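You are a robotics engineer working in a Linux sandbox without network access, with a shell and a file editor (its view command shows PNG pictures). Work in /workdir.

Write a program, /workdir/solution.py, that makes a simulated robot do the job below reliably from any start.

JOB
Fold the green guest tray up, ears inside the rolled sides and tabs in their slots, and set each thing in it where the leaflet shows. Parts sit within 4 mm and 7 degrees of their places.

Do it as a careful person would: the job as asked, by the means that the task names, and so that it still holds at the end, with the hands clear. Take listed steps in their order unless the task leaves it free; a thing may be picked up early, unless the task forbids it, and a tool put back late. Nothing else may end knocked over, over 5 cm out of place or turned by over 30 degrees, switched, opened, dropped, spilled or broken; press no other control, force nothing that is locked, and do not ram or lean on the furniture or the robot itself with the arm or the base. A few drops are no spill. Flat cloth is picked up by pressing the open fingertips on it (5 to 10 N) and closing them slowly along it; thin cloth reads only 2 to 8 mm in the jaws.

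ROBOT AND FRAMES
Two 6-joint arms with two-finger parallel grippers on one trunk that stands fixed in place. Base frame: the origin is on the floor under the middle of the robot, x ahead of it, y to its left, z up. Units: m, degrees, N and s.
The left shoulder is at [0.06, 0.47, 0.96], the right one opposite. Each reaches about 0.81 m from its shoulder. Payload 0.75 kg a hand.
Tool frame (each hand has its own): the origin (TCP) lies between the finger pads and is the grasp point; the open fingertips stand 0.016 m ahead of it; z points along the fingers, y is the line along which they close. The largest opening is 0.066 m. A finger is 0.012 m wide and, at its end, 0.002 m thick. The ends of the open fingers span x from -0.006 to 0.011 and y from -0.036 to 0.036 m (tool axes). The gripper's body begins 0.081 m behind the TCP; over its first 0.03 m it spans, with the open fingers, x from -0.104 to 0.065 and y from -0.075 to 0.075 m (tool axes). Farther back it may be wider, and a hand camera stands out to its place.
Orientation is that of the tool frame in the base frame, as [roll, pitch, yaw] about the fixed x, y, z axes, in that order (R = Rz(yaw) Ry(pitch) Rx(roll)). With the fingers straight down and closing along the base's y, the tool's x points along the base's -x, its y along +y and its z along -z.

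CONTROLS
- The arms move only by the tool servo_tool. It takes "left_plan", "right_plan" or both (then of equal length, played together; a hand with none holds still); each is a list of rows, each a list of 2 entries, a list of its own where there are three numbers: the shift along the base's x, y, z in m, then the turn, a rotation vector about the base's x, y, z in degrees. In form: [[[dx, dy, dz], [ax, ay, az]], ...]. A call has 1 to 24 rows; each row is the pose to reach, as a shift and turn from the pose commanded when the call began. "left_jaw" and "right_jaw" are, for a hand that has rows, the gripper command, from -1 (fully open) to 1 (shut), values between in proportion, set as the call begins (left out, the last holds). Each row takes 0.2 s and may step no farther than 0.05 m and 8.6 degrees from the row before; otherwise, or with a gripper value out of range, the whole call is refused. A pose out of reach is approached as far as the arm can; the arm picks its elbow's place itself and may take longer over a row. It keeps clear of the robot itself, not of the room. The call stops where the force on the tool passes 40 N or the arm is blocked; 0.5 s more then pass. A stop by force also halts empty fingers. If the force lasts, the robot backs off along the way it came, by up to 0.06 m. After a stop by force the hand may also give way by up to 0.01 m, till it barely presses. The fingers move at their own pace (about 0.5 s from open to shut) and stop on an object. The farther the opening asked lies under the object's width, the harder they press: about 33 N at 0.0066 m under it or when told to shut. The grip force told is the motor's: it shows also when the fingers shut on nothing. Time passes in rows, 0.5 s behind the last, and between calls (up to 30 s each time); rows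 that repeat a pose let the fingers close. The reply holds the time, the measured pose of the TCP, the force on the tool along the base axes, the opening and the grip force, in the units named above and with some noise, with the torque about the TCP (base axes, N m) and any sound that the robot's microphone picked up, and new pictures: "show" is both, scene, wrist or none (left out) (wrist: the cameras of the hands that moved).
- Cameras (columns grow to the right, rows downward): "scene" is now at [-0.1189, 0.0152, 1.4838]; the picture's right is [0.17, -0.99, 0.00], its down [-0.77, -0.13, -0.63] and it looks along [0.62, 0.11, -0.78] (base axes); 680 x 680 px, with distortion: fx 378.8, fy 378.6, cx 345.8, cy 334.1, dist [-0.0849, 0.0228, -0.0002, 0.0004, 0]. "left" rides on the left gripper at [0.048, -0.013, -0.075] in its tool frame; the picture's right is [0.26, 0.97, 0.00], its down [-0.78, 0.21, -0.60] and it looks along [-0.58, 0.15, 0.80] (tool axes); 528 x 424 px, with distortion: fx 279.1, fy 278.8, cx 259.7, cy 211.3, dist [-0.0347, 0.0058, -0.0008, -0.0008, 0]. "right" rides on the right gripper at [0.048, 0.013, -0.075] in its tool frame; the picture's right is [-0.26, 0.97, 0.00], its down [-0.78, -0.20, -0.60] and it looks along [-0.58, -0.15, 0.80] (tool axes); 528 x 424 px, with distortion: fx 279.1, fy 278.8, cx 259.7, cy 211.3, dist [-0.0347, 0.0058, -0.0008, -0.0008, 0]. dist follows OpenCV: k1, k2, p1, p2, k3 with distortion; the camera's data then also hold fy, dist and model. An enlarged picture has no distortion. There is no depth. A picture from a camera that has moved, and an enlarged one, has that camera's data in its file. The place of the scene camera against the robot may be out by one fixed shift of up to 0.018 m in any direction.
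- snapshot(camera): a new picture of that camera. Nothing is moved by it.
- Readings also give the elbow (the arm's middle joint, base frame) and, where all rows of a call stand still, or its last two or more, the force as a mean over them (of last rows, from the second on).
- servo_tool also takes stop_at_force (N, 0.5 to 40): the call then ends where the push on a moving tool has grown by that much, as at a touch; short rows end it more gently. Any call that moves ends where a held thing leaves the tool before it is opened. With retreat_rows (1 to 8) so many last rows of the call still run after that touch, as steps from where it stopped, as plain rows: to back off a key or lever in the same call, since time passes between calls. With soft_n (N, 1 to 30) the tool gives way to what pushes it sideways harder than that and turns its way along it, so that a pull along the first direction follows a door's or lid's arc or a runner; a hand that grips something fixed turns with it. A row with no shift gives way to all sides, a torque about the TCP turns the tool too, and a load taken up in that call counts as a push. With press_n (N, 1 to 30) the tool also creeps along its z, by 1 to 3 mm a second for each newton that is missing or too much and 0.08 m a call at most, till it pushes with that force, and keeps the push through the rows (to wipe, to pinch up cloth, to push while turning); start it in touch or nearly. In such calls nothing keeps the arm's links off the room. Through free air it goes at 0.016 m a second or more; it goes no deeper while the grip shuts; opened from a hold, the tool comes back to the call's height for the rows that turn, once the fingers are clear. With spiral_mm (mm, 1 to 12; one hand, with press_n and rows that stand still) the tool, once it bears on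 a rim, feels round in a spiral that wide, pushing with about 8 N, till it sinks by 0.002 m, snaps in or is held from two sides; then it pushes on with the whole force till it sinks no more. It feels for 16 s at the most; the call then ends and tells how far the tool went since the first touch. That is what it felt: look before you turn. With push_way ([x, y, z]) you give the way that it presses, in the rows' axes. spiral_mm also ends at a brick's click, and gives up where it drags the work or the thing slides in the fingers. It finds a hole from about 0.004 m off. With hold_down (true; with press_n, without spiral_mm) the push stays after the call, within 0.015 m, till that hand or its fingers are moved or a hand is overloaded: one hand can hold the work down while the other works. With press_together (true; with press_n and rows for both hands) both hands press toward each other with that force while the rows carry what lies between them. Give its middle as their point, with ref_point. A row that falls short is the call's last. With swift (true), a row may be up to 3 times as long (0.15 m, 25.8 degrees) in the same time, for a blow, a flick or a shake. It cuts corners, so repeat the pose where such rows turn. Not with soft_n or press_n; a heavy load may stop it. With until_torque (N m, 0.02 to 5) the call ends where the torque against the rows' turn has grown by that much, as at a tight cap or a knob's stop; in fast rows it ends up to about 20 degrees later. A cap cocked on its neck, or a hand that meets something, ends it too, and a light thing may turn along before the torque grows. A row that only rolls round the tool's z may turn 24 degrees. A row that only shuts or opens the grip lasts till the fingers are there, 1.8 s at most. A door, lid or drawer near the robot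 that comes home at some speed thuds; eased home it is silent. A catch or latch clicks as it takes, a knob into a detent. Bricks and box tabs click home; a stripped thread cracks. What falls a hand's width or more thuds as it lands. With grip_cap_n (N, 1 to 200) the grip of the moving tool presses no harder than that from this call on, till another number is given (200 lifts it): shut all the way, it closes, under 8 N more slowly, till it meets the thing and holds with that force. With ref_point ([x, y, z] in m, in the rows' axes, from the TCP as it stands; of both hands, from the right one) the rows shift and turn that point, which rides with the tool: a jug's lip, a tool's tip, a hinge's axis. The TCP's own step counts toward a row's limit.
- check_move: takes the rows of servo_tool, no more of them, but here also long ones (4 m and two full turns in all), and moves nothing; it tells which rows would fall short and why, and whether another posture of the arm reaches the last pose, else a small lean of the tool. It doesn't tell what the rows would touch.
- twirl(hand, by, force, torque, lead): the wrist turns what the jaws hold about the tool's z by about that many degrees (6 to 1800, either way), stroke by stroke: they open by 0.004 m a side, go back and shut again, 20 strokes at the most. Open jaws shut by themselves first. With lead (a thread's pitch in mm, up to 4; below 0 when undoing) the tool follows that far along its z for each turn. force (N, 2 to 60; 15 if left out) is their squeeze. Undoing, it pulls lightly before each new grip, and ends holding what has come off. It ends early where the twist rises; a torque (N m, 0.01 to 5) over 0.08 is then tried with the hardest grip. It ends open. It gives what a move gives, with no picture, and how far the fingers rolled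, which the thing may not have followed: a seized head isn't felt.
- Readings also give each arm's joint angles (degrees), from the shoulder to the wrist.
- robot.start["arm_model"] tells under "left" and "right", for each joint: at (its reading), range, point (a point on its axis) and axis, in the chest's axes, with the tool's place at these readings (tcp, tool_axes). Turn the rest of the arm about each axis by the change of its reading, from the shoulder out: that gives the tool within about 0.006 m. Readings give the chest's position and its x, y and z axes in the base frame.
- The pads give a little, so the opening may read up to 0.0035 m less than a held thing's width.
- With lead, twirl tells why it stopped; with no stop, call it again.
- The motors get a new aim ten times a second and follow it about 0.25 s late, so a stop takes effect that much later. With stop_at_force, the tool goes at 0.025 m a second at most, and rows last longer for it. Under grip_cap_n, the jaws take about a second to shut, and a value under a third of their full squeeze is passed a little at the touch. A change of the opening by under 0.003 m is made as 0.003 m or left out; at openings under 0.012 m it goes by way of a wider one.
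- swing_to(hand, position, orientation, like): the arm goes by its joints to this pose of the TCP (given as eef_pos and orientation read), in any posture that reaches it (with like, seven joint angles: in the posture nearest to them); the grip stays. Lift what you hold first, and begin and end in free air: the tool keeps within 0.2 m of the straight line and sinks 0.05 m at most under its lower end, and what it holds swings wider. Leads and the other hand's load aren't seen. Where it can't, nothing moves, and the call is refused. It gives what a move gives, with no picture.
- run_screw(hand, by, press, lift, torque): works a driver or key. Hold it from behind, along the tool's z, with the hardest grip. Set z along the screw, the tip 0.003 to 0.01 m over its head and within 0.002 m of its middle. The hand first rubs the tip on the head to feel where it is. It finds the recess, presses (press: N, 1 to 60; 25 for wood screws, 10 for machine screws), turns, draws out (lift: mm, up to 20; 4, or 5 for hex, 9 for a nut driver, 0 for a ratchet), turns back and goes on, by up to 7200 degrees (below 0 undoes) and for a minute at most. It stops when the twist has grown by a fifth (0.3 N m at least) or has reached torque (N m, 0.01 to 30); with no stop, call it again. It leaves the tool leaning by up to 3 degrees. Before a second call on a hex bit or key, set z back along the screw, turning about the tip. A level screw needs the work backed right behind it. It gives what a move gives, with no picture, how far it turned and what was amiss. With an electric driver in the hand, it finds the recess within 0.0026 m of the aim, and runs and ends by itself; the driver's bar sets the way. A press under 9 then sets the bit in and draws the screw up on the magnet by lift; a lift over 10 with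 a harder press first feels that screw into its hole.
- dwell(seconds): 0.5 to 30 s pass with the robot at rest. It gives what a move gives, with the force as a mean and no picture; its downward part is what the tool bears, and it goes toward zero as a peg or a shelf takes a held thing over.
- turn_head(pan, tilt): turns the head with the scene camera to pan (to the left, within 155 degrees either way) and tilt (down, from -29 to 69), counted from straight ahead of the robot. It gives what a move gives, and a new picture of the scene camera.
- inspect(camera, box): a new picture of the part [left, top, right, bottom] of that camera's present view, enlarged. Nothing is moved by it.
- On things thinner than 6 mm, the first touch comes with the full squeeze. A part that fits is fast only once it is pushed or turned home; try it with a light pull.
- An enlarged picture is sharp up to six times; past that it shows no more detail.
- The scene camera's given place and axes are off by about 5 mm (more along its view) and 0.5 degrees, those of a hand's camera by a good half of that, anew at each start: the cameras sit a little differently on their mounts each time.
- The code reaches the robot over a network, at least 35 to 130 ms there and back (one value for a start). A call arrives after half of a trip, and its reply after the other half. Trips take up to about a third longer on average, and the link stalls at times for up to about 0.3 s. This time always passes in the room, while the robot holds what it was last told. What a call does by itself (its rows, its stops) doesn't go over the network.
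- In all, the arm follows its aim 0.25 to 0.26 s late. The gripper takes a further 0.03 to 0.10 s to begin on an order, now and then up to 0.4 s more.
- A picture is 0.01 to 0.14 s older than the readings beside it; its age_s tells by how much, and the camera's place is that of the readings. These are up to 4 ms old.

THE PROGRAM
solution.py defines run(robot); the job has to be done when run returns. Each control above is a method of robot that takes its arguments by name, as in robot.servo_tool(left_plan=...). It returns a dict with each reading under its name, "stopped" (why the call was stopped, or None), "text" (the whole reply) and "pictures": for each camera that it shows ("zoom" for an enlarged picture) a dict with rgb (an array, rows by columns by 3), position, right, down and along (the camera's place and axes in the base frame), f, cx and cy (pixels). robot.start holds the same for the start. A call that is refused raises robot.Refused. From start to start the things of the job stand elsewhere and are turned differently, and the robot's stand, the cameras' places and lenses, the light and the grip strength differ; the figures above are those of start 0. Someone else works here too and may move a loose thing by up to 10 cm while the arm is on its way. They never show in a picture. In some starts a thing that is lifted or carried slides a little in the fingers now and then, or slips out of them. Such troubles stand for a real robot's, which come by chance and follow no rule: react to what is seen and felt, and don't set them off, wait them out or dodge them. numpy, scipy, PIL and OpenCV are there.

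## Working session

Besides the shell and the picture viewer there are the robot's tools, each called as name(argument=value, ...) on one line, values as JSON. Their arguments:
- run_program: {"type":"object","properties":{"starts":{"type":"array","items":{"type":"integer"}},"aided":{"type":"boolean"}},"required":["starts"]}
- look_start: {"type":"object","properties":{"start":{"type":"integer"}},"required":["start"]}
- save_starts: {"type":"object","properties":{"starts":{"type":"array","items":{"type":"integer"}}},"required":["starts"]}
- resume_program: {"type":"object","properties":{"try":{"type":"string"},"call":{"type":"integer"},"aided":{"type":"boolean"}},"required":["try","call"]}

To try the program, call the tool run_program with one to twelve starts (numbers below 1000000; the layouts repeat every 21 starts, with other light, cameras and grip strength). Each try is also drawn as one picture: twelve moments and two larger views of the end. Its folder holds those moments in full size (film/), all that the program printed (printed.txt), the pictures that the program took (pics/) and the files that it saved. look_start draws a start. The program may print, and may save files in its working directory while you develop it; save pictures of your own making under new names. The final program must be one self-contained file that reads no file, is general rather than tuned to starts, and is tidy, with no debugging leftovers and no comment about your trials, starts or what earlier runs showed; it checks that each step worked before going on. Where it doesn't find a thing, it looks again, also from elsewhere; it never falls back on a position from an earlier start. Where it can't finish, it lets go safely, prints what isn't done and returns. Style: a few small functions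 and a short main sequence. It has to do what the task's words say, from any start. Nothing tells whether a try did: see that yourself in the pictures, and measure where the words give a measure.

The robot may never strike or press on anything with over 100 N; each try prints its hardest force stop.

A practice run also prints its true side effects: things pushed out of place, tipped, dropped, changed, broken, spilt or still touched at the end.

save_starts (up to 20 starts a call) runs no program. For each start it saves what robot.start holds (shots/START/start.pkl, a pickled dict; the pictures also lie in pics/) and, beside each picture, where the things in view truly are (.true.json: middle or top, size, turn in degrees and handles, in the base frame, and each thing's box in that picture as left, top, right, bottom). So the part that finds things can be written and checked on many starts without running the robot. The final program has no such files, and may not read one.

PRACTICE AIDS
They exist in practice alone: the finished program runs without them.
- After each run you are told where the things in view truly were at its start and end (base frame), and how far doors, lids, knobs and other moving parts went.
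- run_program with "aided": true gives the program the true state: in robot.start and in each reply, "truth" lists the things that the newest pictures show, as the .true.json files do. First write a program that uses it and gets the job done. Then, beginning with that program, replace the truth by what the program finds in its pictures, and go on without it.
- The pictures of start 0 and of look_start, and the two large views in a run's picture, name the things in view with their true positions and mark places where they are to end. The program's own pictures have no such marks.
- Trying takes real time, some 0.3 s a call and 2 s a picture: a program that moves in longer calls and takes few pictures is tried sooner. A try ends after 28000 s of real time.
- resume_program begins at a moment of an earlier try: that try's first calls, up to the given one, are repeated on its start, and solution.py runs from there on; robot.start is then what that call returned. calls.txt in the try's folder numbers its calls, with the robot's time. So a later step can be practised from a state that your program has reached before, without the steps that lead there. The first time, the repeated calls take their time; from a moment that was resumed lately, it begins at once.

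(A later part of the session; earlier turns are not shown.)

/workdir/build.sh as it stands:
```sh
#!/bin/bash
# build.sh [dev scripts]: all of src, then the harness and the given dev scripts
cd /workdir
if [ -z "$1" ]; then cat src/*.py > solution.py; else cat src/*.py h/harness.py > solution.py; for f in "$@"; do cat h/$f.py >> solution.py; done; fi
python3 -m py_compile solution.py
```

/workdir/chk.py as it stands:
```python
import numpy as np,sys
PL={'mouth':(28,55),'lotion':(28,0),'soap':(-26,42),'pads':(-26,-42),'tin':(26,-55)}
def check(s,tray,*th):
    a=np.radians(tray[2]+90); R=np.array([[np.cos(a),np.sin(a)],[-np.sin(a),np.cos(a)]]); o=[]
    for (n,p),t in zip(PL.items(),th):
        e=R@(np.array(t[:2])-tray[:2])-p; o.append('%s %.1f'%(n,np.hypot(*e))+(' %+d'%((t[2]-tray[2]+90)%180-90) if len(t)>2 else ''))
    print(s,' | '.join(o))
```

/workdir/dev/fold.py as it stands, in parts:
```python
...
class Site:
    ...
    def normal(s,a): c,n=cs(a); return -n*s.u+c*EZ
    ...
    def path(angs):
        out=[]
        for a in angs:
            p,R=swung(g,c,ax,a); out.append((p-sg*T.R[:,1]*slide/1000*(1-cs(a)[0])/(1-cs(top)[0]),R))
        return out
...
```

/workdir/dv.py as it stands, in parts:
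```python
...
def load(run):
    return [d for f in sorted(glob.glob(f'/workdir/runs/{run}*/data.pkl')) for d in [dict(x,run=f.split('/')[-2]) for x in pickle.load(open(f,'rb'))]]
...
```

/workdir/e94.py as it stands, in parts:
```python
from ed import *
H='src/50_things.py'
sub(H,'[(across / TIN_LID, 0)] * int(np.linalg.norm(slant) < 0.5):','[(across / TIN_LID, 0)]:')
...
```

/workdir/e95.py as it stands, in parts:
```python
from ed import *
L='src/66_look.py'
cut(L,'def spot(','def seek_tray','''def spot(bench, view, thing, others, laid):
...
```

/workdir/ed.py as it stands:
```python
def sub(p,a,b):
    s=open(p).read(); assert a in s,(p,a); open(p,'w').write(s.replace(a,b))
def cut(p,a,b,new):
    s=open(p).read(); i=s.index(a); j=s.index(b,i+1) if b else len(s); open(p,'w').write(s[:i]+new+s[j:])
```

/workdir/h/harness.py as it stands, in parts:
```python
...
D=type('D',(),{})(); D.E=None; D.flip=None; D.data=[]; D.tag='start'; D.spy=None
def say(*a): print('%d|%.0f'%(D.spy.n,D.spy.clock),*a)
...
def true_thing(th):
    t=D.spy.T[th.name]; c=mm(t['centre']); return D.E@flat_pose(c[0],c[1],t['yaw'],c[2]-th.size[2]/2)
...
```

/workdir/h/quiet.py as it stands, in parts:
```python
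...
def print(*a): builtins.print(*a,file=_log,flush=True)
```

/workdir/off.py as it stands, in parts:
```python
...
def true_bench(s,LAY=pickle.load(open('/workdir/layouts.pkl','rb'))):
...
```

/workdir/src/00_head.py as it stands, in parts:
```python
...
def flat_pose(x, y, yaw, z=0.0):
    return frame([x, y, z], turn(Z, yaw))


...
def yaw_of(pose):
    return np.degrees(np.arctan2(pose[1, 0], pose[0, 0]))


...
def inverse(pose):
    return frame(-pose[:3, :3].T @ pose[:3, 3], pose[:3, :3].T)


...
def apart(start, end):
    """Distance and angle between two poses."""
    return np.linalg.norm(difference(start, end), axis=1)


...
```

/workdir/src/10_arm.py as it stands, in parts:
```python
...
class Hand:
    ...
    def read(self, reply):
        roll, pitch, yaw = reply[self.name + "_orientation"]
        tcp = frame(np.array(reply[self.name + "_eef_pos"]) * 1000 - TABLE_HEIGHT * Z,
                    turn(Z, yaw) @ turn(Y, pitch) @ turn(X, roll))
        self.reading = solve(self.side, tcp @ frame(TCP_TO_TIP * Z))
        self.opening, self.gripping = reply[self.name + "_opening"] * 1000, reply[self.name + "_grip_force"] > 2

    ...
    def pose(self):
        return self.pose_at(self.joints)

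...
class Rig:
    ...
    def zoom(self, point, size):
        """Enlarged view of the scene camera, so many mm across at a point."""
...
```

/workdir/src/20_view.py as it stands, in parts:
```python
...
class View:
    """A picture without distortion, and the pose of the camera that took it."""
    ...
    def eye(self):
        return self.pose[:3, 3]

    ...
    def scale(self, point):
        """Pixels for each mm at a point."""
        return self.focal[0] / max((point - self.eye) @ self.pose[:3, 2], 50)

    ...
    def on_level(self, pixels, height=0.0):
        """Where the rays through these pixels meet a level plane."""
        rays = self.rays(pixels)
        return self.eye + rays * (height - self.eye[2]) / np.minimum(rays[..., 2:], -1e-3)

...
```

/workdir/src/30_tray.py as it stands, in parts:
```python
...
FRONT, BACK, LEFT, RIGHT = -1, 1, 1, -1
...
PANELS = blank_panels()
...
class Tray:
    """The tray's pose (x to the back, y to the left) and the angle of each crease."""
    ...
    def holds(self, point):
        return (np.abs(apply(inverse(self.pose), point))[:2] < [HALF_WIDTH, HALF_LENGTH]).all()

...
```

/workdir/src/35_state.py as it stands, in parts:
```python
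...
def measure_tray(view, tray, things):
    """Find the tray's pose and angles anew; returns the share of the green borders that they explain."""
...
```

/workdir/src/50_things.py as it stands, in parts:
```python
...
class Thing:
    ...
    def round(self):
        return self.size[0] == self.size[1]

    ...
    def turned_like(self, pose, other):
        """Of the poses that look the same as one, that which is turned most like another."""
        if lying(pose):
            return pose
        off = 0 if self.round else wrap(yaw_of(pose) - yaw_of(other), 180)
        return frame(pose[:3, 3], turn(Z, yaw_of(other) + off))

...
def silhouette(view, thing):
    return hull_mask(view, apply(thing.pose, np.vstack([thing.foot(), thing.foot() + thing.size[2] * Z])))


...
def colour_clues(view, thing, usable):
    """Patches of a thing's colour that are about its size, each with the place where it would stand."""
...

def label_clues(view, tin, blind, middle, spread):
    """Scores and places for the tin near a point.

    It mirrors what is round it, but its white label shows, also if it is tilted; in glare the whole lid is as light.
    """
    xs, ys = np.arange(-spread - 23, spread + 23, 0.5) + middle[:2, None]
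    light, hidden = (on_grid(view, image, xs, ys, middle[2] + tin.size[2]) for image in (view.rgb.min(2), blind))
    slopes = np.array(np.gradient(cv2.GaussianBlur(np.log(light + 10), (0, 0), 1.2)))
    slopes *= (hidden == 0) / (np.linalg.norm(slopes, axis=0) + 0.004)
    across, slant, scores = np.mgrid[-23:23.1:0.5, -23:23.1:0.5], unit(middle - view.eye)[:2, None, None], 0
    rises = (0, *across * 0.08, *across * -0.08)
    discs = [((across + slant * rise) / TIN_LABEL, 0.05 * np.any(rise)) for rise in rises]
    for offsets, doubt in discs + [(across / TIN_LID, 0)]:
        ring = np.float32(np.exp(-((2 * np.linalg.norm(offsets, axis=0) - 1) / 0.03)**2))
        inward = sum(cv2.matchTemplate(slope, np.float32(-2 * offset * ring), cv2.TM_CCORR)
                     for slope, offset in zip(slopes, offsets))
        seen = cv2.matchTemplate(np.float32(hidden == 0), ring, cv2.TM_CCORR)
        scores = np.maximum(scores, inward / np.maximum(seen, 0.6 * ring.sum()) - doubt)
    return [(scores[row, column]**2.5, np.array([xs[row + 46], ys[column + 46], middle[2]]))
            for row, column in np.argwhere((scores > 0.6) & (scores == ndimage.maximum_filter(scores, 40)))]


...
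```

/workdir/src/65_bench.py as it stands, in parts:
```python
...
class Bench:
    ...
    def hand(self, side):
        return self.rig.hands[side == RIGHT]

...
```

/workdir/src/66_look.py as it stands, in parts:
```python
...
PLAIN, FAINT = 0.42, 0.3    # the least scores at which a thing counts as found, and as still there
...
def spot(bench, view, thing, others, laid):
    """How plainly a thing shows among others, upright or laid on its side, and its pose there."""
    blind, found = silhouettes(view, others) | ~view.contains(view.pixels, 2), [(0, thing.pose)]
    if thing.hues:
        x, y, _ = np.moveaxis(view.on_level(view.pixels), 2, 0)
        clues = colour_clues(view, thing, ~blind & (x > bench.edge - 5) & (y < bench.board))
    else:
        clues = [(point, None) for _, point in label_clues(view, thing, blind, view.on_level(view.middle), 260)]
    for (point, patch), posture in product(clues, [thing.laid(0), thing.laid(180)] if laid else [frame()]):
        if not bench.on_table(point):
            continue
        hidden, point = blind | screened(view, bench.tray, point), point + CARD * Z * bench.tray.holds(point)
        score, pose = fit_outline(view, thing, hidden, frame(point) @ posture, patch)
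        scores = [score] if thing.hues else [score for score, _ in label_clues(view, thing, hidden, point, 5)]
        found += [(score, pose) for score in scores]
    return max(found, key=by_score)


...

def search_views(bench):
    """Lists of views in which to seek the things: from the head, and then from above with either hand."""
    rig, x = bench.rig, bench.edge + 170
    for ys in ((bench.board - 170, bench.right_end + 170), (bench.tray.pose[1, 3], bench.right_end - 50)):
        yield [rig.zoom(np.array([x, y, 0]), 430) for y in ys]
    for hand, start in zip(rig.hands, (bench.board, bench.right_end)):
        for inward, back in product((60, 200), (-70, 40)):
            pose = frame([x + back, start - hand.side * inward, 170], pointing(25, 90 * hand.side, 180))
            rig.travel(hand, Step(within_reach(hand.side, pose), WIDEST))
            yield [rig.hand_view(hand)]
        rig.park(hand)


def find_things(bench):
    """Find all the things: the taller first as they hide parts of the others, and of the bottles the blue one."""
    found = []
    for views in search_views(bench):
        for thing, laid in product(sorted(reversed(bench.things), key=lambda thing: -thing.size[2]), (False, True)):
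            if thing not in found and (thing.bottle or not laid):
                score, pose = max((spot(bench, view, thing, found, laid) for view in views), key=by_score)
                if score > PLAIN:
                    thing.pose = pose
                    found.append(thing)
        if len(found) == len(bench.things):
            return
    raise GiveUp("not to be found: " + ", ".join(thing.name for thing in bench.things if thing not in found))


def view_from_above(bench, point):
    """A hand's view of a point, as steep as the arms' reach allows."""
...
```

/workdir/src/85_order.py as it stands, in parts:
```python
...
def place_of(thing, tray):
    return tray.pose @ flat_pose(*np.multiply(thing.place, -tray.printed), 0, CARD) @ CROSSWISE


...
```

```bash
cd /workdir && cp -r src src_bak_1500 && grep -ln "def colour_clues\|def search_views" src/*.py && python - <<'E'
exec(open('ed.py').read())
sub('src/50_things.py','''def label_clues(''','''def glare_clues(view, thing, usable):
    """Strong light bleaches the top of a box: the white patch where it last stood, if there is one, with that place."""
    if thing.pose is not None and not thing.round:
        patch = silhouette(view, thing) & usable & (view.rgb.min(2) > 170)
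        if patch.sum() > 200 * view.scale(thing.pose[:3, 3])**2:
            yield thing.pose[:3, 3] * [1, 1, 0], patch


def label_clues(''')
sub('src/66_look.py','''        clues = colour_clues(view, thing, ~blind & (x > bench.edge - 5) & (y < bench.board))
''','''        usable = ~blind & (x > bench.edge - 5) & (y < bench.board)
        clues = list(colour_clues(view, thing, usable)) or glare_clues(view, thing, usable)
''')
E
cat > t115.py <<'E'
exec(open('dv.py').read())
from PIL import Image
from multiprocessing import Pool
import os
def pic(run,n,gain=1):
    p=json.load(open(f'{run}/pics/{n}.json')); p['rgb']=np.clip(np.array(Image.open(f'{run}/pics/{n}.png').convert('RGB'))*float(gain),0,255); return View(p)
def looks(run):
    N=sorted(os.path.basename(f)[:-4] for f in glob.glob(f'{run}/pics/*.png')); L=[]
    for i,n in enumerate(N):
        if n.endswith('scene') and i+3<len(N) and all(m.endswith('zoom') for m in N[i+1:i+4]): L.append(N[i+1:i+4])
    return L
FOLDED={k:90. if k!='base' else 0. for k in PANELS}
def one(a):
    run,back,gain=a; s=int(run.split('start')[1]); L=looks(run)[back]; b=true_bench(s%21); b.edge-=15; b.board+=10
    V=[pic(run,n,gain) for n in L]; m=V[0].on_level(V[0].middle)
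    b.tray=Tray(flat_pose(m[0],m[1],0),dict(FOLDED),frozenset({LEFT,RIGHT}),printed=1 if s%21==13 else -1)
    for t in b.things: t.pose=place_of(t,b.tray)
    pr=b.tray.printed; sh=measure_tray(pic(run,L[0]),b.tray,b.things); b.tray.printed=pr
    for t in b.things: t.pose=place_of(t,b.tray)@flat_pose(*np.random.default_rng(s).normal(0,1.5,3))
    found=[]; o=f'{run[5:]} {back} g{gain} sh{sh:.2f}'
    for t in sorted(reversed(b.things),key=lambda t:-t.size[2]):
        G=place_of(t,b.tray); old=t.pose
        sc,P=max((spot(b,v,t,found,False) for v in V[1:]),key=by_score)
        e=inverse(G)@t.turned_like(P,G); o+=' | %s %.2f %.1f'%(t.name.split()[-1][:4],sc,np.hypot(*e[:2,3]))
        if not t.round:
            c=globals()['colour_clues']; globals()['colour_clues']=lambda *a:[]
            s2,P2=max((spot(b,v,t,found,False) for v in V[1:]),key=by_score); globals()['colour_clues']=c
            o+=' %+.0f (G %.2f %.1f)'%(yaw_of(e),s2,apart(G,P2)[0])
        if sc>PLAIN: t.pose=P; found.append(t)
    return o
if __name__=='__main__':
    jobs=[('runs/085_start115',k,g) for k in (-1,-2) for g in (0.85,1,1.15,1.3)]
    with Pool(2) as p: print('\n'.join(p.map(one,jobs)))
E
OMP_NUM_THREADS=1 python t115.py
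```

```text
src/50_things.py
src/66_look.py
085_start115 -1 g0.85 sh0.60 | mout 0.69 1.0 | loti 0.62 0.9 | box 0.60 1.5 -1 (G 0.62 1.4) | soap 0.62 320.3 +74 (G 0.00 3.3) | tin 0.92 3.1
085_start115 -1 g1 sh0.60 | mout 0.69 0.9 | loti 0.62 0.9 | box 0.60 1.5 -1 (G 0.61 1.4) | soap 0.62 320.3 +74 (G 0.00 3.3) | tin 0.92 3.1
085_start115 -1 g1.15 sh0.60 | mout 0.67 0.9 | loti 0.59 1.0 | box 0.59 1.4 -0 (G 0.59 1.4) | soap 0.57 320.7 +75 (G 0.00 3.3) | tin 0.92 3.2
085_start115 -1 g1.3 sh0.60 | mout 0.65 1.0 | loti 0.60 0.9 | box 0.59 1.4 -0 (G 0.59 1.4) | soap 0.56 320.6 +75 (G 0.00 3.3) | tin 0.90 3.2
085_start115 -2 g0.85 sh0.63 | mout 0.70 1.0 | loti 0.62 0.9 | box 0.55 196.9 +15 (G 0.00 3.3) | soap 0.62 320.5 +74 (G 0.00 3.3) | tin 0.92 3.2
085_start115 -2 g1 sh0.63 | mout 0.70 1.0 | loti 0.62 0.9 | box 0.55 196.9 +15 (G 0.00 3.3) | soap 0.62 320.6 +74 (G 0.00 3.3) | tin 0.92 3.2
085_start115 -2 g1.15 sh0.63 | mout 0.67 0.9 | loti 0.60 0.8 | box 0.69 197.1 +15 (G 0.00 3.3) | soap 0.59 320.1 +72 (G 0.00 3.3) | tin 0.91 3.1
085_start115 -2 g1.3 sh0.63 | mout 0.66 1.0 | loti 0.60 0.9 | box 0.75 196.7 +15 (G 0.00 3.3) | soap 0.56 320.6 +75 (G 0.00 3.3) | tin 0.89 3.2
```

```bash
cd /workdir && python - <<'E'
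exec(open('ed.py').read())
sub('src/66_look.py','clues = list(colour_clues(view, thing, usable)) or glare_clues(view, thing, usable)','clues = [*colour_clues(view, thing, usable), *glare_clues(view, thing, usable)]')
sub('src/66_look.py','''def search_views(bench):
    """Lists of views in which to seek the things: from the head, and then from above with either hand."""
''','''def search_views(bench, found):
    """Lists of views in which to seek the things not yet found: from the head, and then from above with either hand."""
''')
sub('src/66_look.py','''        yield [rig.zoom(np.array([x, y, 0]), 430) for y in ys]
''','''        yield [rig.zoom(np.array([x, y, 0]), 430) for y in ys]
    for thing in bench.things:
        if thing not in found and thing.pose is not None:
            yield [view_from_above(bench, np.r_[thing.pose[:2, 3], thing.size[2] / 2])]
''')
sub('src/66_look.py','for views in search_views(bench):','for views in search_views(bench, found):')
sub('t115.py',"jobs=[('runs/085_start115',k,g) for k in (-1,-2) for g in (0.85,1,1.15,1.3)]","jobs=[(r,k,g) for r in sorted(glob.glob('runs/08[045]_start*')) if not r.endswith('118') for k,g in eval(sys.argv[1])]")
E
awk 'length>120' src/*.py; OMP_NUM_THREADS=1 timeout 570 python t115.py "[(-1,1)]" | sed 's/_start/ /'
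```

```text
multiprocessing.pool.RemoteTraceback: 
"""
Traceback (most recent call last):
  File "/workdir/t115.py", line 14, in one
    run,back,gain=a; s=int(run.split('start')[1]); L=looks(run)[back]; b=true_bench(s%21); b.edge-=15; b.board+=10
                                                                         ~~~~~~~~~~^^^^^^
  File "<string>", line 59, in true_bench
KeyError: 20
"""

The above exception was the direct cause of the following exception:

Traceback (most recent call last):
  File "/workdir/t115.py", line 33, in <module>
    with Pool(2) as p: print('\n'.join(p.map(one,jobs)))
                                       ~~~~~^^^^^^^^^^
KeyError: 20
```

```bash
cd /workdir && python - <<'E'
exec(open('ed.py').read())
sub('t115.py',"if not r.endswith('118')","if not r.endswith('118') and int(r.split('start')[1])%21 in pickle.load(open('layouts.pkl','rb'))")
E
OMP_NUM_THREADS=1 timeout 570 python t115.py "[(-1,1)]" | sed 's/_start/ /'
```

```text
080 100 -1 g1 sh0.57 | mout 0.58 3.1 | loti 0.60 1.1 | box 0.56 0.5 -1 (G 0.56 0.5) | soap 0.56 2.8 -1 (G 0.00 1.8) | tin 0.94 3.5
080 101 -1 g1 sh0.65 | mout 0.68 0.5 | loti 0.68 1.7 | box 0.66 1.1 +1 (G 0.65 1.1) | soap 0.63 1.3 -0 (G 0.00 3.3) | tin 0.90 2.1
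080 103 -1 g1 sh0.55 | mout 0.63 0.6 | loti 0.65 2.3 | box 0.58 0.7 -1 (G 0.58 0.7) | soap 0.55 2.1 +0 (G 0.00 2.5) | tin 0.93 0.7
080 89 -1 g1 sh0.56 | mout 0.67 1.6 | loti 0.64 0.8 | box 0.59 1.9 -1 (G 0.59 1.9) | soap 0.58 2.0 -0 (G 0.00 0.9) | tin 0.92 2.4
080 91 -1 g1 sh0.53 | mout 0.53 2.9 | loti 0.50 2.5 | box 0.47 2.6 -1 (G 0.47 2.8) | soap 0.48 3.2 +1 (G 0.00 1.1) | tin 0.94 3.3
080 92 -1 g1 sh0.61 | mout 0.67 2.0 | loti 0.60 0.8 | box 0.59 1.2 -1 (G 0.59 1.2) | soap 0.58 2.4 +1 (G 0.00 4.0) | tin 0.92 2.5
080 93 -1 g1 sh0.66 | mout 0.68 1.5 | loti 0.65 1.8 | box 0.64 1.1 -1 (G 0.63 1.2) | soap 0.62 0.5 +0 (G 0.00 2.1) | tin 0.90 0.7
080 94 -1 g1 sh0.57 | mout 0.60 3.7 | loti 0.58 1.4 | box 0.56 1.7 +0 (G 0.00 1.7) | soap 0.57 1.7 +0 (G 0.00 1.7) | tin 0.93 1.6
080 95 -1 g1 sh0.53 | mout 0.57 1.9 | loti 0.55 1.9 | box 0.51 0.7 +1 (G 0.51 0.7) | soap 0.57 1.2 +0 (G 0.00 0.5) | tin 0.93 4.1
080 96 -1 g1 sh0.73 | mout 0.65 1.6 | loti 0.63 0.6 | box 0.64 0.2 +1 (G 0.64 0.2) | soap 0.61 1.0 -1 (G 0.00 2.5) | tin 0.91 1.4
080 98 -1 g1 sh0.66 | mout 0.63 0.5 | loti 0.65 1.6 | box 0.60 1.0 -1 (G 0.60 1.0) | soap 0.60 0.1 -1 (G 0.00 2.5) | tin 0.92 1.2
080 99 -1 g1 sh0.66 | mout 0.65 1.4 | loti 0.64 1.6 | box 0.64 1.4 +0 (G 0.64 1.4) | soap 0.59 0.4 +1 (G 0.00 0.7) | tin 0.92 1.6
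084 105 -1 g1 sh0.58 | mout 0.65 1.6 | loti 0.65 1.1 | box 0.63 1.4 +1 (G 0.62 1.4) | soap 0.56 1.1 +1 (G 0.00 1.9) | tin 0.91 1.0
084 106 -1 g1 sh0.70 | mout 0.68 0.3 | loti 0.65 1.7 | box 0.60 1.0 -0 (G 0.60 1.0) | soap 0.59 1.2 +0 (G 0.00 1.4) | tin 0.91 1.8
084 107 -1 g1 sh0.55 | mout 0.65 1.4 | loti 0.64 1.6 | box 0.58 1.0 -1 (G 0.57 1.1) | soap 0.53 1.4 +1 (G 0.00 2.9) | tin 0.90 1.9
084 108 -1 g1 sh0.60 | mout 0.62 1.5 | loti 0.62 1.7 | box 0.55 0.7 -0 (G 0.00 4.4) | soap 0.56 1.2 -0 (G 0.00 4.4) | tin 0.92 1.0
084 109 -1 g1 sh0.67 | mout 0.66 2.3 | loti 0.65 0.5 | box 0.57 2.0 +1 (G 0.56 2.1) | soap 0.60 1.4 -0 (G 0.00 2.1) | tin 0.91 0.6
084 110 -1 g1 sh0.55 | mout 0.58 0.9 | loti 0.61 3.3 | box 0.55 1.6 +0 (G 0.55 1.6) | soap 0.53 1.4 +1 (G 0.00 0.4) | tin 0.91 2.2
084 111 -1 g1 sh0.61 | mout 0.63 0.9 | loti 0.65 2.9 | box 0.61 1.1 -2 (G 0.61 1.1) | soap 0.59 1.8 -0 (G 0.00 1.3) | tin 0.92 0.9
084 113 -1 g1 sh0.71 | mout 0.67 1.1 | loti 0.65 0.8 | box 0.67 2.5 -1 (G 0.67 2.5) | soap 0.64 0.9 +0 (G 0.00 2.5) | tin 0.91 0.8
084 116 -1 g1 sh0.57 | mout 0.64 1.3 | loti 0.65 1.5 | box 0.64 1.2 -0 (G 0.63 1.1) | soap 0.62 1.7 -1 (G 0.00 1.0) | tin 0.91 1.5
084 117 -1 g1 sh0.58 | mout 0.62 1.1 | loti 0.61 1.2 | box 0.55 1.5 -2 (G 0.55 1.5) | soap 0.52 0.8 +0 (G 0.00 1.4) | tin 0.91 2.1
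085 112 -1 g1 sh0.71 | mout 0.53 3.7 | loti 0.53 3.2 | box 0.50 1.8 +1 (G 0.00 2.4) | soap 0.48 4.4 +1 (G 0.00 2.4) | tin 0.94 3.3
085 114 -1 g1 sh0.65 | mout 0.67 1.3 | loti 0.70 1.2 | box 0.68 2.0 +1 (G 0.68 2.0) | soap 0.69 1.3 +0 (G 0.00 1.3) | tin 0.91 1.3
085 115 -1 g1 sh0.60 | mout 0.69 0.9 | loti 0.62 0.9 | box 0.61 1.4 -1 (G 0.61 1.4) | soap 0.62 320.3 +74 (G 0.00 3.3) | tin 0.92 3.1
085 119 -1 g1 sh0.60 | mout 0.63 0.3 | loti 0.67 0.7 | box 0.56 1.7 -1 (G 0.56 1.7) | soap 0.57 1.1 -2 (G 0.00 3.0) | tin 0.89 1.2
085 120 -1 g1 sh0.63 | mout 0.73 3.4 | loti 0.73 2.5 | box 0.70 2.2 +1 (G 0.70 2.2) | soap 0.64 2.0 +0 (G 0.00 1.7) | tin 0.91 0.5
085 121 -1 g1 sh0.59 | mout 0.54 2.5 | loti 0.56 1.0 | box 0.54 0.6 +1 (G 0.54 0.6) | soap 0.52 2.3 -0 (G 0.00 0.9) | tin 0.93 2.3
085 122 -1 g1 sh0.57 | mout 0.66 1.7 | loti 0.62 2.5 | box 0.59 2.8 +0 (G 0.00 2.8) | soap 0.53 2.0 +1 (G 0.00 2.8) | tin 0.93 2.7
085 123 -1 g1 sh0.58 | mout 0.57 2.3 | loti 0.56 1.7 | box 0.48 1.5 +1 (G 0.48 1.9) | soap 0.48 2.0 -2 (G 0.00 1.6) | tin 0.93 1.7
085 124 -1 g1 sh0.71 | mout 0.63 0.8 | loti 0.64 1.9 | box 0.64 1.3 +1 (G 0.64 1.3) | soap 0.60 0.8 +0 (G 0.00 1.0) | tin 0.91 1.6
085 139 -1 g1 sh0.58 | mout 0.52 1.6 | loti 0.57 0.8 | box 0.55 2.2 +1 (G 0.55 2.2) | soap 0.55 2.8 -0 (G 0.00 2.6) | tin 0.79 1.0
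```

```bash
cd /workdir && cat > t116.py <<'E'
exec(open('t115.py').read().split("def one(a)")[0])
def one(a):
    run,back=a; s=int(run.split('start')[1]); L=looks(run)[back]; b=true_bench(s%21); b.edge-=15; b.board+=10
    V=[pic(run,n) for n in L]; m=V[0].on_level(V[0].middle)
    b.tray=Tray(flat_pose(m[0],m[1],0),dict(FOLDED),frozenset({LEFT,RIGHT}),printed=1 if s%21==13 else -1)
    for t in b.things: t.pose=place_of(t,b.tray)
    measure_tray(V[0],b.tray,b.things); found=[]
    for t in sorted(reversed(b.things),key=lambda t:-t.size[2]):
        t.pose=None; sc,P=max((spot(b,v,t,found,False) for v in V[1:]),key=by_score)
        if sc>PLAIN: t.pose=P; found.append(t)
    globals()['colour_clues'],c=(lambda *a:[]),colour_clues; rng=np.random.default_rng(s); R=[]
    for t in b.things[3:]:
        real=t.pose; before=[o for o in found if o.size[2]>t.size[2]]
        for k in range(14):
            near=rng.choice(found).pose[:2,3]+rng.normal(0,35,2) if k%2 else [b.edge+rng.uniform(40,260),rng.uniform(b.right_end,b.board-30)]
            t.pose=flat_pose(*near,rng.uniform(0,180))
            sc,P=max((spot(b,v,t,before,False) for v in V[1:]),key=by_score)
            if real is None or apart(P,real)[0]>4: R.append((round(float(sc),2),t.name[-4:],min((int(apart(P,o.pose)[0]),o.name[-4:]) for o in found if o is not t)))
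        t.pose=real
    globals()['colour_clues']=c
    return '%s %d %s'%(run[5:],back,sorted(R)[-2:])
if __name__=='__main__':
    jobs=[('runs/'+r,k) for r in '085_start115 085_start120 084_start113 080_start96 085_start114 084_start106 080_start101 085_start124'.split() for k in (-2,-5)]
    with Pool(2) as p:
        for o in p.imap(one,jobs): print(o,flush=True)
E
OMP_NUM_THREADS=1 timeout 570 python t116.py
```

```text
085_start115 -2 [(0.38, ' box', (12, ' tin')), (0.38, ' box', (12, ' tin'))]
085_start115 -5 [(0.36, ' box', (13, ' tin')), (0.36, 'soap', (6, ' tin'))]
085_start120 -2 [(0.17, ' box', (43, 'soap')), (0.36, 'soap', (8, ' tin'))]
085_start120 -5 [(0.2, ' box', (69, 'soap')), (0.29, 'soap', (9, ' tin'))]
084_start113 -2 [(0.29, 'soap', (92, ' box')), (0.35, ' box', (13, ' tin'))]
084_start113 -5 [(0.29, 'soap', (138, ' tin')), (0.4, ' box', (6, ' tin'))]
080_start96 -2 [(0.17, 'soap', (83, 'wash')), (0.19, ' box', (8, 'soap'))]
080_start96 -5 [(0.18, ' box', (8, 'soap')), (0.25, 'soap', (63, 'tion'))]
085_start114 -2 [(0.22, ' box', (16, 'soap')), (0.24, ' box', (41, 'soap'))]
085_start114 -5 [(0.13, ' box', (199, ' tin')), (0.22, ' box', (52, 'soap'))]
084_start106 -2 [(0.32, ' box', (19, ' tin')), (0.34, 'soap', (8, ' tin'))]
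084_start106 -5 [(0.31, ' box', (8, ' tin')), (0.31, ' box', (8, ' tin'))]
080_start101 -2 [(0.33, 'soap', (8, ' tin')), (0.34, 'soap', (2, ' tin'))]
080_start101 -5 [(0.33, ' box', (7, ' tin')), (0.34, ' box', (7, ' tin'))]
085_start124 -2 [(0.28, ' box', (5, ' tin')), (0.36, 'soap', (7, ' tin'))]
085_start124 -5 [(0.38, ' box', (6, ' tin')), (0.42, 'soap', (8, ' tin'))]
```

```bash
cd /workdir && OMP_NUM_THREADS=1 timeout 570 python t115.py "[(-1,1.6)]" | sed 's/_start/ /' | awk '{print}' | sed 's/ (G [^)]*)//g'
```

```text
080 100 -1 g1.6 sh0.57 | mout 0.59 3.2 | loti 0.62 1.0 | box 0.58 0.4 -0 | soap 0.59 2.8 -1 | tin 0.94 3.5
080 101 -1 g1.6 sh0.65 | mout 0.70 0.7 | loti 0.67 1.9 | box 0.68 1.0 +0 | soap 0.65 1.2 -0 | tin 0.88 1.7
080 103 -1 g1.6 sh0.55 | mout 0.63 0.7 | loti 0.63 2.5 | box 0.62 0.5 -1 | soap 0.55 2.2 +0 | tin 0.92 1.0
080 89 -1 g1.6 sh0.56 | mout 0.66 1.6 | loti 0.65 0.8 | box 0.61 2.2 -1 | soap 0.58 2.1 -0 | tin 0.91 2.6
080 91 -1 g1.6 sh0.53 | mout 0.53 2.6 | loti 0.49 2.2 | box 0.47 2.8 -1 | soap 0.47 3.3 +1 | tin 0.93 3.2
080 92 -1 g1.6 sh0.61 | mout 0.67 1.9 | loti 0.59 0.7 | box 0.59 1.4 -1 | soap 0.57 2.8 -0 | tin 0.88 2.8
080 93 -1 g1.6 sh0.66 | mout 0.66 1.7 | loti 0.64 1.8 | box 0.62 1.1 -1 | soap 0.61 0.5 +0 | tin 0.84 0.7
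080 94 -1 g1.6 sh0.57 | mout 0.58 3.8 | loti 0.56 1.4 | box 0.57 2.0 -0 | soap 0.57 2.0 +1 | tin 0.93 1.6
080 95 -1 g1.6 sh0.53 | mout 0.57 1.8 | loti 0.55 1.9 | box 0.49 1.8 -1 | soap 0.58 1.0 +0 | tin 0.94 4.2
080 96 -1 g1.6 sh0.73 | mout 0.61 1.5 | loti 0.60 0.8 | box 0.64 0.4 +0 | soap 0.63 1.0 -1 | tin 0.88 1.1
080 98 -1 g1.6 sh0.66 | mout 0.63 0.5 | loti 0.67 1.4 | box 0.64 1.3 -1 | soap 0.60 0.1 -1 | tin 0.90 1.6
080 99 -1 g1.6 sh0.66 | mout 0.67 1.5 | loti 0.63 1.6 | box 0.63 1.5 +0 | soap 0.63 0.4 +1 | tin 0.89 1.4
084 105 -1 g1.6 sh0.58 | mout 0.63 1.8 | loti 0.64 0.8 | box 0.60 1.0 -1 | soap 0.60 1.5 +1 | tin 0.87 1.4
084 106 -1 g1.6 sh0.70 | mout 0.67 0.3 | loti 0.64 1.8 | box 0.60 0.8 -0 | soap 0.58 0.9 +0 | tin 0.88 1.6
084 107 -1 g1.6 sh0.55 | mout 0.66 1.5 | loti 0.62 1.6 | box 0.56 0.8 -1 | soap 0.54 1.4 +1 | tin 0.87 2.1
084 108 -1 g1.6 sh0.60 | mout 0.61 2.1 | loti 0.61 1.5 | box 0.58 0.8 -1 | soap 0.57 1.5 -0 | tin 0.92 1.1
084 109 -1 g1.6 sh0.67 | mout 0.66 2.5 | loti 0.60 0.3 | box 0.53 2.0 +1 | soap 0.59 1.6 -0 | tin 0.90 0.9
084 110 -1 g1.6 sh0.55 | mout 0.57 0.8 | loti 0.56 3.4 | box 0.54 1.8 -0 | soap 0.57 1.5 +1 | tin 0.91 2.3
084 111 -1 g1.6 sh0.61 | mout 0.63 0.8 | loti 0.63 2.7 | box 0.64 1.1 -2 | soap 0.61 1.5 -1 | tin 0.84 1.1
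084 113 -1 g1.6 sh0.71 | mout 0.65 1.1 | loti 0.65 1.0 | box 0.67 2.4 +0 | soap 0.64 0.9 +0 | tin 0.82 0.7
084 116 -1 g1.6 sh0.57 | mout 0.64 1.5 | loti 0.64 1.5 | box 0.63 1.1 +0 | soap 0.63 1.4 -0 | tin 0.89 1.5
084 117 -1 g1.6 sh0.58 | mout 0.61 1.0 | loti 0.58 1.2 | box 0.55 1.6 -2 | soap 0.49 0.4 +0 | tin 0.90 2.3
085 112 -1 g1.6 sh0.71 | mout 0.55 3.8 | loti 0.54 3.0 | box 0.50 1.5 +1 | soap 0.47 4.0 +0 | tin 0.94 3.3
085 114 -1 g1.6 sh0.65 | mout 0.69 1.1 | loti 0.67 1.3 | box 0.67 2.0 +1 | soap 0.68 1.8 -0 | tin 0.86 1.2
085 115 -1 g1.6 sh0.60 | mout 0.65 0.9 | loti 0.00 3.3 | box 0.60 1.6 +0 | soap 0.62 321.8 +73 | tin 0.86 3.3
085 119 -1 g1.6 sh0.60 | mout 0.61 0.3 | loti 0.65 0.8 | box 0.55 1.8 -2 | soap 0.54 1.1 -2 | tin 0.86 1.0
085 120 -1 g1.6 sh0.63 | mout 0.72 3.3 | loti 0.71 2.4 | box 0.67 2.3 -1 | soap 0.63 2.1 +1 | tin 0.83 0.9
085 121 -1 g1.6 sh0.59 | mout 0.56 2.4 | loti 0.55 0.8 | box 0.55 0.5 +1 | soap 0.53 2.1 +1 | tin 0.93 2.6
085 122 -1 g1.6 sh0.57 | mout 0.66 1.7 | loti 0.61 2.5 | box 0.63 2.4 -0 | soap 0.55 2.0 +2 | tin 0.93 2.9
085 123 -1 g1.6 sh0.58 | mout 0.55 2.2 | loti 0.53 1.8 | box 0.48 1.9 +1 | soap 0.48 2.0 -0 | tin 0.93 1.8
085 124 -1 g1.6 sh0.71 | mout 0.64 0.8 | loti 0.62 2.0 | box 0.64 1.3 +1 | soap 0.60 0.9 +0 | tin 0.84 1.0
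085 139 -1 g1.6 sh0.58 | mout 0.53 1.5 | loti 0.57 0.8 | box 0.56 2.3 +1 | soap 0.57 2.6 -0 | tin 0.76 0.8
```

```bash
cd /workdir && cat > h/blindhead.py <<'E'

D.looks=0; D.victim=None
_spot2,_look2=spot,look
def spot(b,v,th,*a):
    if th is D.victim and v.eye[2]>500: return 0,th.pose
    r=_spot2(b,v,th,*a)
    if th is D.victim: say('    from above',th.name,'%.2f'%r[0],(r[1]-true_thing(th))[:3,3] if r[1] is not None else None)
    return r
def look(b):
    D.looks+=1; inside=[t for t in b.things if b.tray.finished and b.tray.holds(t.pose[:3,3])]
    D.victim=inside[-1] if inside else b.things[D.looks-2] if 2<=D.looks<=6 else None
    _look2(b)
E
./build.sh watch stops quiet blindhead && cat lg.sh
```

```text
#!/bin/bash
# lg.sh RUN : condensed logs
for d in runs/$1_start*; do echo "== $d"; python3 - $d <<'P'
import sys,re
out=[]
for l in open(sys.argv[1]+'/log.txt'):
    l=l.rstrip(); m=re.match(r'(\d+)\|\d+ +(.*)',l); t=m.group(2) if m else l
    if t.startswith('look'):
        sh=re.search(r'sh \[([^\]]*)\]',t).group(1); sc=[float(x) for x in re.search(r'sc ((?:\d\.\d\d ?)+)',t).group(1).split()]
        if 'TRUE' in t or '[' in t.split('err')[-1] or ',' in sh or float(sh)<0.6 or min(sc)<0.47: out.append('\n  '+m.group(1)+' '+t+'\n')
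    elif t.startswith('SOUND'): out.append('*' if 'click' in t else '<'+t[6:40]+'>')
    elif t.startswith('>'): out.append(m.group(1)+t.replace('> ',':').replace('carry ','').replace('crease_','c').replace('fold_','').replace(' 90.0)',')').strip())
    elif t.startswith('thing check') and 'failed' not in t: pass
    elif t.startswith('tray check') and 'failed' not in t:
        if float(t.split()[2])<0.6: out.append('<'+t+'>')
    elif t.startswith('room'): pass
    else: out.append('<'+t+'>')
print(' '.join(out))
P
done
```

run_program(starts=[115,112], aided=true)

```text
start 115: the program ran to its end; ended at 1673 s after 687 calls; force stops 0; side effects: none; picture: runs/086_start115/film.png
truly, at the start (base frame, m): green guest tray middle [0.485, 0.009, 0.741], turned -66.0 degrees; mouthwash middle [0.537, -0.22, 0.776], turned 176.0 degrees; hand lotion middle [0.71, 0.264, 0.776], turned -88.0 degrees; guest soap middle [0.623, 0.284, 0.751], turned 167.0 degrees; cotton pad box middle [0.427, -0.216, 0.752], turned 108.0 degrees; lip balm tin middle [0.548, 0.26, 0.75], turned -78.0 degrees; green guest tray front wall middle [0.415, -0.023, 0.741], turned to -0.0 degrees (shut 90.0, open 0.0); green guest tray right front ear middle [0.468, -0.138, 0.741], turned to 0.0 degrees (shut 90.0, open 0.0); green guest tray left front ear middle [0.365, 0.095, 0.741], turned to -0.0 degrees (shut 90.0, open 0.0); green guest tray left inner wall middle [0.415, 0.167, 0.741], turned to -0.0 degrees (shut 90.0, open 0.0); green guest tray left wall top middle [0.424, 0.146, 0.741], turned to -0.0 degrees (shut 90.0, open 0.0); green guest tray left outer wall middle [0.434, 0.125, 0.741], turned to 0.0 degrees (shut 90.0, open 0.0); green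 guest tray right outer wall middle [0.537, -0.107, 0.741], turned to 0.0 degrees (shut 90.0, open 0.0); green guest tray right wall top middle [0.546, -0.129, 0.741], turned to -0.0 degrees (shut 90.0, open 0.0); green guest tray left back ear middle [0.503, 0.156, 0.741], turned to 0.0 degrees (shut 90.0, open 0.0); green guest tray right inner wall middle [0.555, -0.15, 0.741], turned to -0.0 degrees (shut 90.0, open 0.0)
truly, at the end (base frame, m): green guest tray middle [0.416, 0.027, 0.741], turned -91.0 degrees; mouthwash middle [0.444, 0.081, 0.778], turned -37.0 degrees; hand lotion middle [0.443, 0.028, 0.778], turned -75.0 degrees; guest soap middle [0.391, 0.069, 0.753], turned 89.0 degrees; cotton pad box middle [0.389, -0.014, 0.754], turned 89.0 degrees; lip balm tin middle [0.44, -0.028, 0.752], turned -141.0 degrees; small flush button middle [0.422, 0.442, 0.761], turned -90.0 degrees; large flush button middle [0.422, 0.515, 0.761], turned -90.0 degrees; small trim ring middle [0.422, 0.369, 0.754], turned -90.0 degrees; cover plate middle [0.546, 0.431, 0.767], turned -90.0 degrees; back plate middle [0.522, 0.665, 0.769], turned -90.0 degrees; flush plate board middle [0.552, 0.655, 0.749], turned -90.0 degrees; green guest tray left wall top middle [0.418, 0.131, 0.783], turned to 88.6 degrees (shut 90.0, open 0.0); green guest tray left outer wall middle [0.418, 0.133, 0.762], turned to 89.3 degrees (shut 90.0, open 0.0); flush plate leaflet middle [0.684, 0.595, 0.897], turned -90.0 degrees; green guest tray left inner wall middle [0.418, 0.128, 0.763], turned to 90.9 degrees (shut 90.0, open 0.0)
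truly, parts that move: green guest tray front wall turns from 90 (shut) to 0 (open) degrees: -0 at the start, -0 to 155.7 on the way, 90.1 at the end; green guest tray right front ear turns from 90 (shut) to 0 (open) degrees: 0 at the start, -54.8 to 162.4 on the way, 89.5 at the end; green guest tray left front ear turns from 90 (shut) to 0 (open) degrees: -0 at the start, -54.8 to 162.6 on the way, 89.5 at the end; green guest tray left inner wall turns from 90 (shut) to 0 (open) degrees: -0 at the start, -0 to 106.3 on the way, 90.9 at the end; green guest tray left wall top turns from 90 (shut) to 0 (open) degrees: -0 at the start, -0 to 101.1 on the way, 88.6 at the end; green guest tray left outer wall turns from 90 (shut) to 0 (open) degrees: 0 at the start, -0.1 to 89.7 on the way, 89.3 at the end; green guest tray right outer wall turns from 90 (shut) to 0 (open) degrees: 0 at the start, 0 to 89.8 on the way, 89.4 at the end; green guest tray right wall top turns from 90 (shut) to 0 (open) degrees: -0 at the start, -0 to 101.8 on the way, 90.4 at the end

start 112: the program ran to its end; ended at 1923 s after 870 calls; force stops 0; side effects: none; picture: runs/086_start112/film.png
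truly, at the start (base frame, m): green guest tray middle [0.452, -0.073, 0.741], turned -106.0 degrees; mouthwash middle [0.544, -0.305, 0.776], turned -22.0 degrees; hand lotion middle [0.639, 0.179, 0.776], turned 81.0 degrees; guest soap middle [0.445, 0.155, 0.751], turned 37.0 degrees; cotton pad box middle [0.453, -0.351, 0.752], turned 129.0 degrees; lip balm tin middle [0.541, 0.172, 0.75], turned -62.0 degrees; green guest tray right inner wall middle [0.405, -0.24, 0.741], turned to -0.0 degrees (shut 90.0, open 0.0); green guest tray right wall top middle [0.411, -0.218, 0.741], turned to -0.0 degrees (shut 90.0, open 0.0); green guest tray right outer wall middle [0.417, -0.195, 0.741], turned to 0.0 degrees (shut 90.0, open 0.0); green guest tray right front ear middle [0.345, -0.175, 0.741], turned to 0.0 degrees (shut 90.0, open 0.0); green guest tray left front ear middle [0.415, 0.07, 0.741], turned to -0.0 degrees (shut 90.0, open 0.0); green guest tray right back ear middle [0.49, -0.216, 0.741], turned to 0.0 degrees (shut 90.0, open 0.0); green guest tray front wall middle [0.378, -0.052, 0.741], turned to -0.0 degrees (shut 90.0, open 0.0); green guest tray left outer wall middle [0.487, 0.049, 0.741], turned to 0.0 degrees (shut 90.0, open 0.0); green guest tray left wall top middle [0.494, 0.071, 0.741], turned to -0.0 degrees (shut 90.0, open 0.0); green guest tray left inner wall middle [0.5, 0.093, 0.741], turned to -0.0 degrees (shut 90.0, open 0.0)
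truly, at the end (base frame, m): green guest tray middle [0.417, -0.051, 0.741], turned -89.0 degrees; mouthwash middle [0.444, 0.005, 0.778], turned 144.0 degrees; hand lotion middle [0.446, -0.052, 0.778], turned 67.0 degrees; guest soap middle [0.393, -0.008, 0.753], turned 91.0 degrees; cotton pad box middle [0.392, -0.092, 0.754], turned 91.0 degrees; lip balm tin middle [0.444, -0.103, 0.752], turned -108.0 degrees; large flush button middle [0.422, 0.415, 0.761], turned -90.0 degrees; small flush button middle [0.422, 0.342, 0.761], turned -90.0 degrees; small trim ring middle [0.422, 0.269, 0.754], turned -90.0 degrees; back plate middle [0.522, 0.565, 0.769], turned -90.0 degrees; cover plate middle [0.546, 0.331, 0.767], turned -90.0 degrees; flush plate board middle [0.552, 0.555, 0.749], turned -90.0 degrees; green guest tray right wall top middle [0.418, -0.154, 0.783], turned to 89.2 degrees (shut 90.0, open 0.0); green guest tray right front ear middle [0.386, -0.155, 0.761], turned to 89.5 degrees (shut 90.0, open 0.0); green guest tray right outer wall middle [0.418, -0.157, 0.762], turned to 89.4 degrees (shut 90.0, open 0.0); green guest tray right inner wall middle [0.418, -0.152, 0.763], turned to 91.0 degrees (shut 90.0, open 0.0)
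truly, parts that move: green guest tray right inner wall turns from 90 (shut) to 0 (open) degrees: -0 at the start, -0 to 105.4 on the way, 91 at the end; green guest tray right wall top turns from 90 (shut) to 0 (open) degrees: -0 at the start, -0 to 101.2 on the way, 89.2 at the end; green guest tray right outer wall turns from 90 (shut) to 0 (open) degrees: 0 at the start, 0 to 89.7 on the way, 89.4 at the end; green guest tray right front ear turns from 90 (shut) to 0 (open) degrees: 0 at the start, -27.8 to 165 on the way, 89.5 at the end; green guest tray left front ear turns from 90 (shut) to 0 (open) degrees: -0 at the start, -27.8 to 164.9 on the way, 89.5 at the end; green guest tray right back ear turns from 90 (shut) to 0 (open) degrees: 0 at the start, -16.7 to 167.2 on the way, 89.5 at the end; green guest tray front wall turns from 90 (shut) to 0 (open) degrees: -0 at the start, -0 to 148.8 on the way, 89.9 at the end; green guest tray left outer wall turns from 90 (shut) to 0 (open) degrees: 0 at the start, 0 to 89.6 on the way, 89.3 at the end
```

```bash
cd /workdir && ./lg.sh 086 | sed 's/  */ /g' | cut -c1-2600; python -c "
exec(open('chk.py').read())
check(115,(416,27,-91),(444,81),(443,28),(391,69,89),(389,-14,89),(440,-28))
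check(112,(417,-51,-89),(444,5),(446,-52),(393,-8,91),(392,-92,91),(444,-103))"
```

```text
== runs/086_start112
<edge 356 board 224 right -359 place (421.5 -55.0 0.0) leaflet (627.9 -98.8 -2.1)> 65:guest soap (595.5 120.8) r5 l <from above lip balm tin 0.87 [-0. -0.3 0. ]> 102:slide <from above hand lotion 0.62 [-0.1 -0.4 0. ]> 122:wall -1 <from above mouthwash 0.55 [-1.1 -1.4 0. ]> 159:shift <from above cotton pad box 0.57 [-0.2 0.5 0. ]> 186:cback_wall <from above guest soap 0.85 [-0. -0.2 0. ]> 218:wall 1 246:ear -1 1 273:shift 291:ear 1 1 318:ear -1 -1 349:ear 1 -1 378:cend 1 401:cend -1 416:roll_end 1 * 452:shift 466:roll_end -1 * 499:lip balm tin (447.9 -106.4 90.4) r2 l <from above lip balm tin 0.94 [-1.5 -1. -0.4]> <lip balm tin seen (-3.0 -1.3 -0.0) true (-1.5 -2.0 -0.0)> 539:lip balm tin (448.4 -106.4 90.3) r6 r <from above lip balm tin 0.94 [-1.4 -0.8 -0.4]> <lip balm tin seen (1.2 0.6 0.0) true (2.5 -0.1 -0.0)> 571:hand lotion (450.1 -51.4 90.3) r7 l <from above hand lotion 0.73 [-1.4 -0. -0.4]> <hand lotion seen (-0.0 2.1 0.0) true (0.5 1.0 -0.0)> 607:hand lotion (450.1 -51.4 90.3) r8 r <from above hand lotion 0.74 [-1.4 0.2 -0.4]> <hand lotion seen (-1.8 0.1 0.0) true (-1.5 -1.0 0.0)> 641:mouthwash (449.8 3.6 90.4) r8 r <from above mouthwash 0.71 [-0.8 -1.2 -0.4]> <mouthwash seen (-2.2 1.0 0.0) true (-0.5 0.0 -0.0)> 678:mouthwash (449.9 3.6 90.3) r8 l <from above mouthwash 0.74 [-0.5 -0.7 -0.4]> <mouthwash seen (-0.7 0.7 0.0) true (0.5 0.0 -0.0)> 709:cotton pad box (396.4 -93.7 90.3) r8 r <from above cotton pad box 0.92 [-0.7 -0.9 -0.4]> <cotton pad box seen (-0.5 -0.2 1.2) true (1.4 -0.3 -0.0)> 748:guest soap (525.5 70.8) r6 l <from above cotton pad box 0.94 [-1. -0.8 -0.4]> 790:guest soap (395.9 -9.7 90.3) r3 l <from above guest soap 0.88 [-2.1 -0.2 -0.4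]> <guest soap seen (-0.7 3.4 1.2) true (0.5 1.3 1.0)> 830:guest soap (395.9 -9.7 90.3) r8 r <from above guest soap 0.88 [-2. -0.5 -0.4]> <guest soap seen (-0.0 -0.7 1.2) true (1.4 -2.8 -0.0)> <The tray is folded and filled.> <end>
== runs/086_start115
<edge 343 board 329 right -225 place (408.6 30.0 0.0) leaflet (625.8 19.4 -0.3)> 60:slide <from above lip balm tin 0.84 [-0.3 0.8 0. ]> 77:wall -1 <from above hand lotion 0.54 [-0.3 -0. 0. ]> 110:shift <from above mouthwash 0.62 [ 0.5 -0. 0. ]> 131:cback_wall <from above cotton pad box 0.53 [ 0.8 -0.4 0. ]> 161:wall 1 <from above guest soap 0.84 [-0.3 0.6 -0. ]> 189:ear -1 1 213:ear 1 1 237:ear -1 -1 262:ear 1 -1 284:cend 1 299:cend -1 324:roll_end 1 * 357:roll_end -1 * 389:lip balm tin (433.2 -26.3 88.7) r7 l <from above lip balm tin 0.92 [-1.7 0.4 -0.4]> <lip balm tin seen (0.3 2.4 0.0) true (-0.6 1.0 -0.0)> 427:lip balm tin (433.8 -26.5 88.8) r5 r <from above lip balm tin 0.93 [-0.9 -0.5 -0.4]> <lip balm tin seen (0.5 1.6 -0.0) true (0.4 1.0 0.0)> 460:hand lotion (437.0 28.4 88.7) r4 l <from above hand lotion 0.77 [-0.2 -0.1 -0.4]> <hand lotion seen (0.9 -2.1 -0.0) true (0.5 -2.0 0.0)> 494:hand lotion (437.0 28.4 88.7) r8 l <from above hand lotion 0.76 [-0.4 -0.2 -0.4]> <hand lotion seen (1.8 1.1 -0.0) true (1.5 1.0 0.0)> 528:mouthwash (438.2 83.4 88.8) r7 r <from above mouthwash 0.75 [-0.4 -0.6 -0.4]> <mouthwash seen (3.4 -0.0 -0.0) true (3.5 0.0 0.0)> 561:mouthwash (438.2 83.5 88.7) r8 l <from above mouthwash 0.75 [ 0.3 -0.1 -0.4]> <mouthwash seen (-0.1 0.3 -0.0) true (-0.5 0.9 0.0)> 587:cotton pad box (382.1 -12.4 88.7) r8 r <tray check 0.52 corr (-0.1 0.3 0.0) err (-0.4 -0.3 0.1)> <from above cotton pad box 0.90 [-1.1 -0.9 -0.4]> <cotton pad box seen (0.2 1.1 0.8) true (0.5 0.3 -0.0)> 620:guest soap (384.0 71.6 88.7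) r4 l <from above guest soap 0.89 [-0.5 -0.5 -0.4]> <guest soap seen (-0.4 -2.1 -0.2) true (-0.4 -2.3 0.0)> 657:guest soap (384.0 71.6 88.7) r8 l <from above guest soap 0.87 [-0.3 -0.5 -0.4]> <guest soap seen (-0.4 -0.3 1.3) true (-0.4 -0.3 -0.0)> <The tray is folded and filled.> <end>
115 mouth 1.1 | lotion 1.8 | soap 0.5 +0 | pads 0.6 +0 | tin 1.1
112 mouth 0.5 | lotion 1.8 | soap 3.1 +0 | pads 1.5 +0 | tin 2.5
```

```bash
cd /workdir && ./build.sh && cp solution.py sol_final_087.py && diff sol_final_084.py solution.py; awk 'length>120' solution.py | wc -l; grep -n "truth\|open(\|pickle\|import" solution.py
```

```text
1000a1001,1008
> def glare_clues(view, thing, usable):
>     """Strong light bleaches the top of a box: the white patch where it last stood, if there is one, with that place."""
>     if thing.pose is not None and not thing.round:
>         patch = silhouette(view, thing) & usable & (view.rgb.min(2) > 170)
>         if patch.sum() > 200 * view.scale(thing.pose[:3, 3])**2:
>             yield thing.pose[:3, 3] * [1, 1, 0], patch
> 
> 
1280c1288,1289
<         clues = colour_clues(view, thing, ~blind & (x > bench.edge - 5) & (y < bench.board))
---
>         usable = ~blind & (x > bench.edge - 5) & (y < bench.board)
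>         clues = [*colour_clues(view, thing, usable), *glare_clues(view, thing, usable)]
1312,1313c1321,1322
< def search_views(bench):
<     """Lists of views in which to seek the things: from the head, and then from above with either hand."""
---
> def search_views(bench, found):
>     """Lists of views in which to seek the things not yet found: from the head, and then from above with either hand."""
1316a1326,1328
>     for thing in bench.things:
>         if thing not in found and thing.pose is not None:
>             yield [view_from_above(bench, np.r_[thing.pose[:2, 3], thing.size[2] / 2])]
1328c1340
<     for views in search_views(bench):
---
>     for views in search_views(bench, found):
0
7:from contextlib import suppress
8:from copy import copy
9:from dataclasses import dataclass, field, replace
10:from itertools import islice, product
11:from operator import itemgetter
13:import cv2
14:import numpy as np
15:from scipy import ndimage
16:from scipy.optimize import least_squares
17:from scipy.spatial import cKDTree
```

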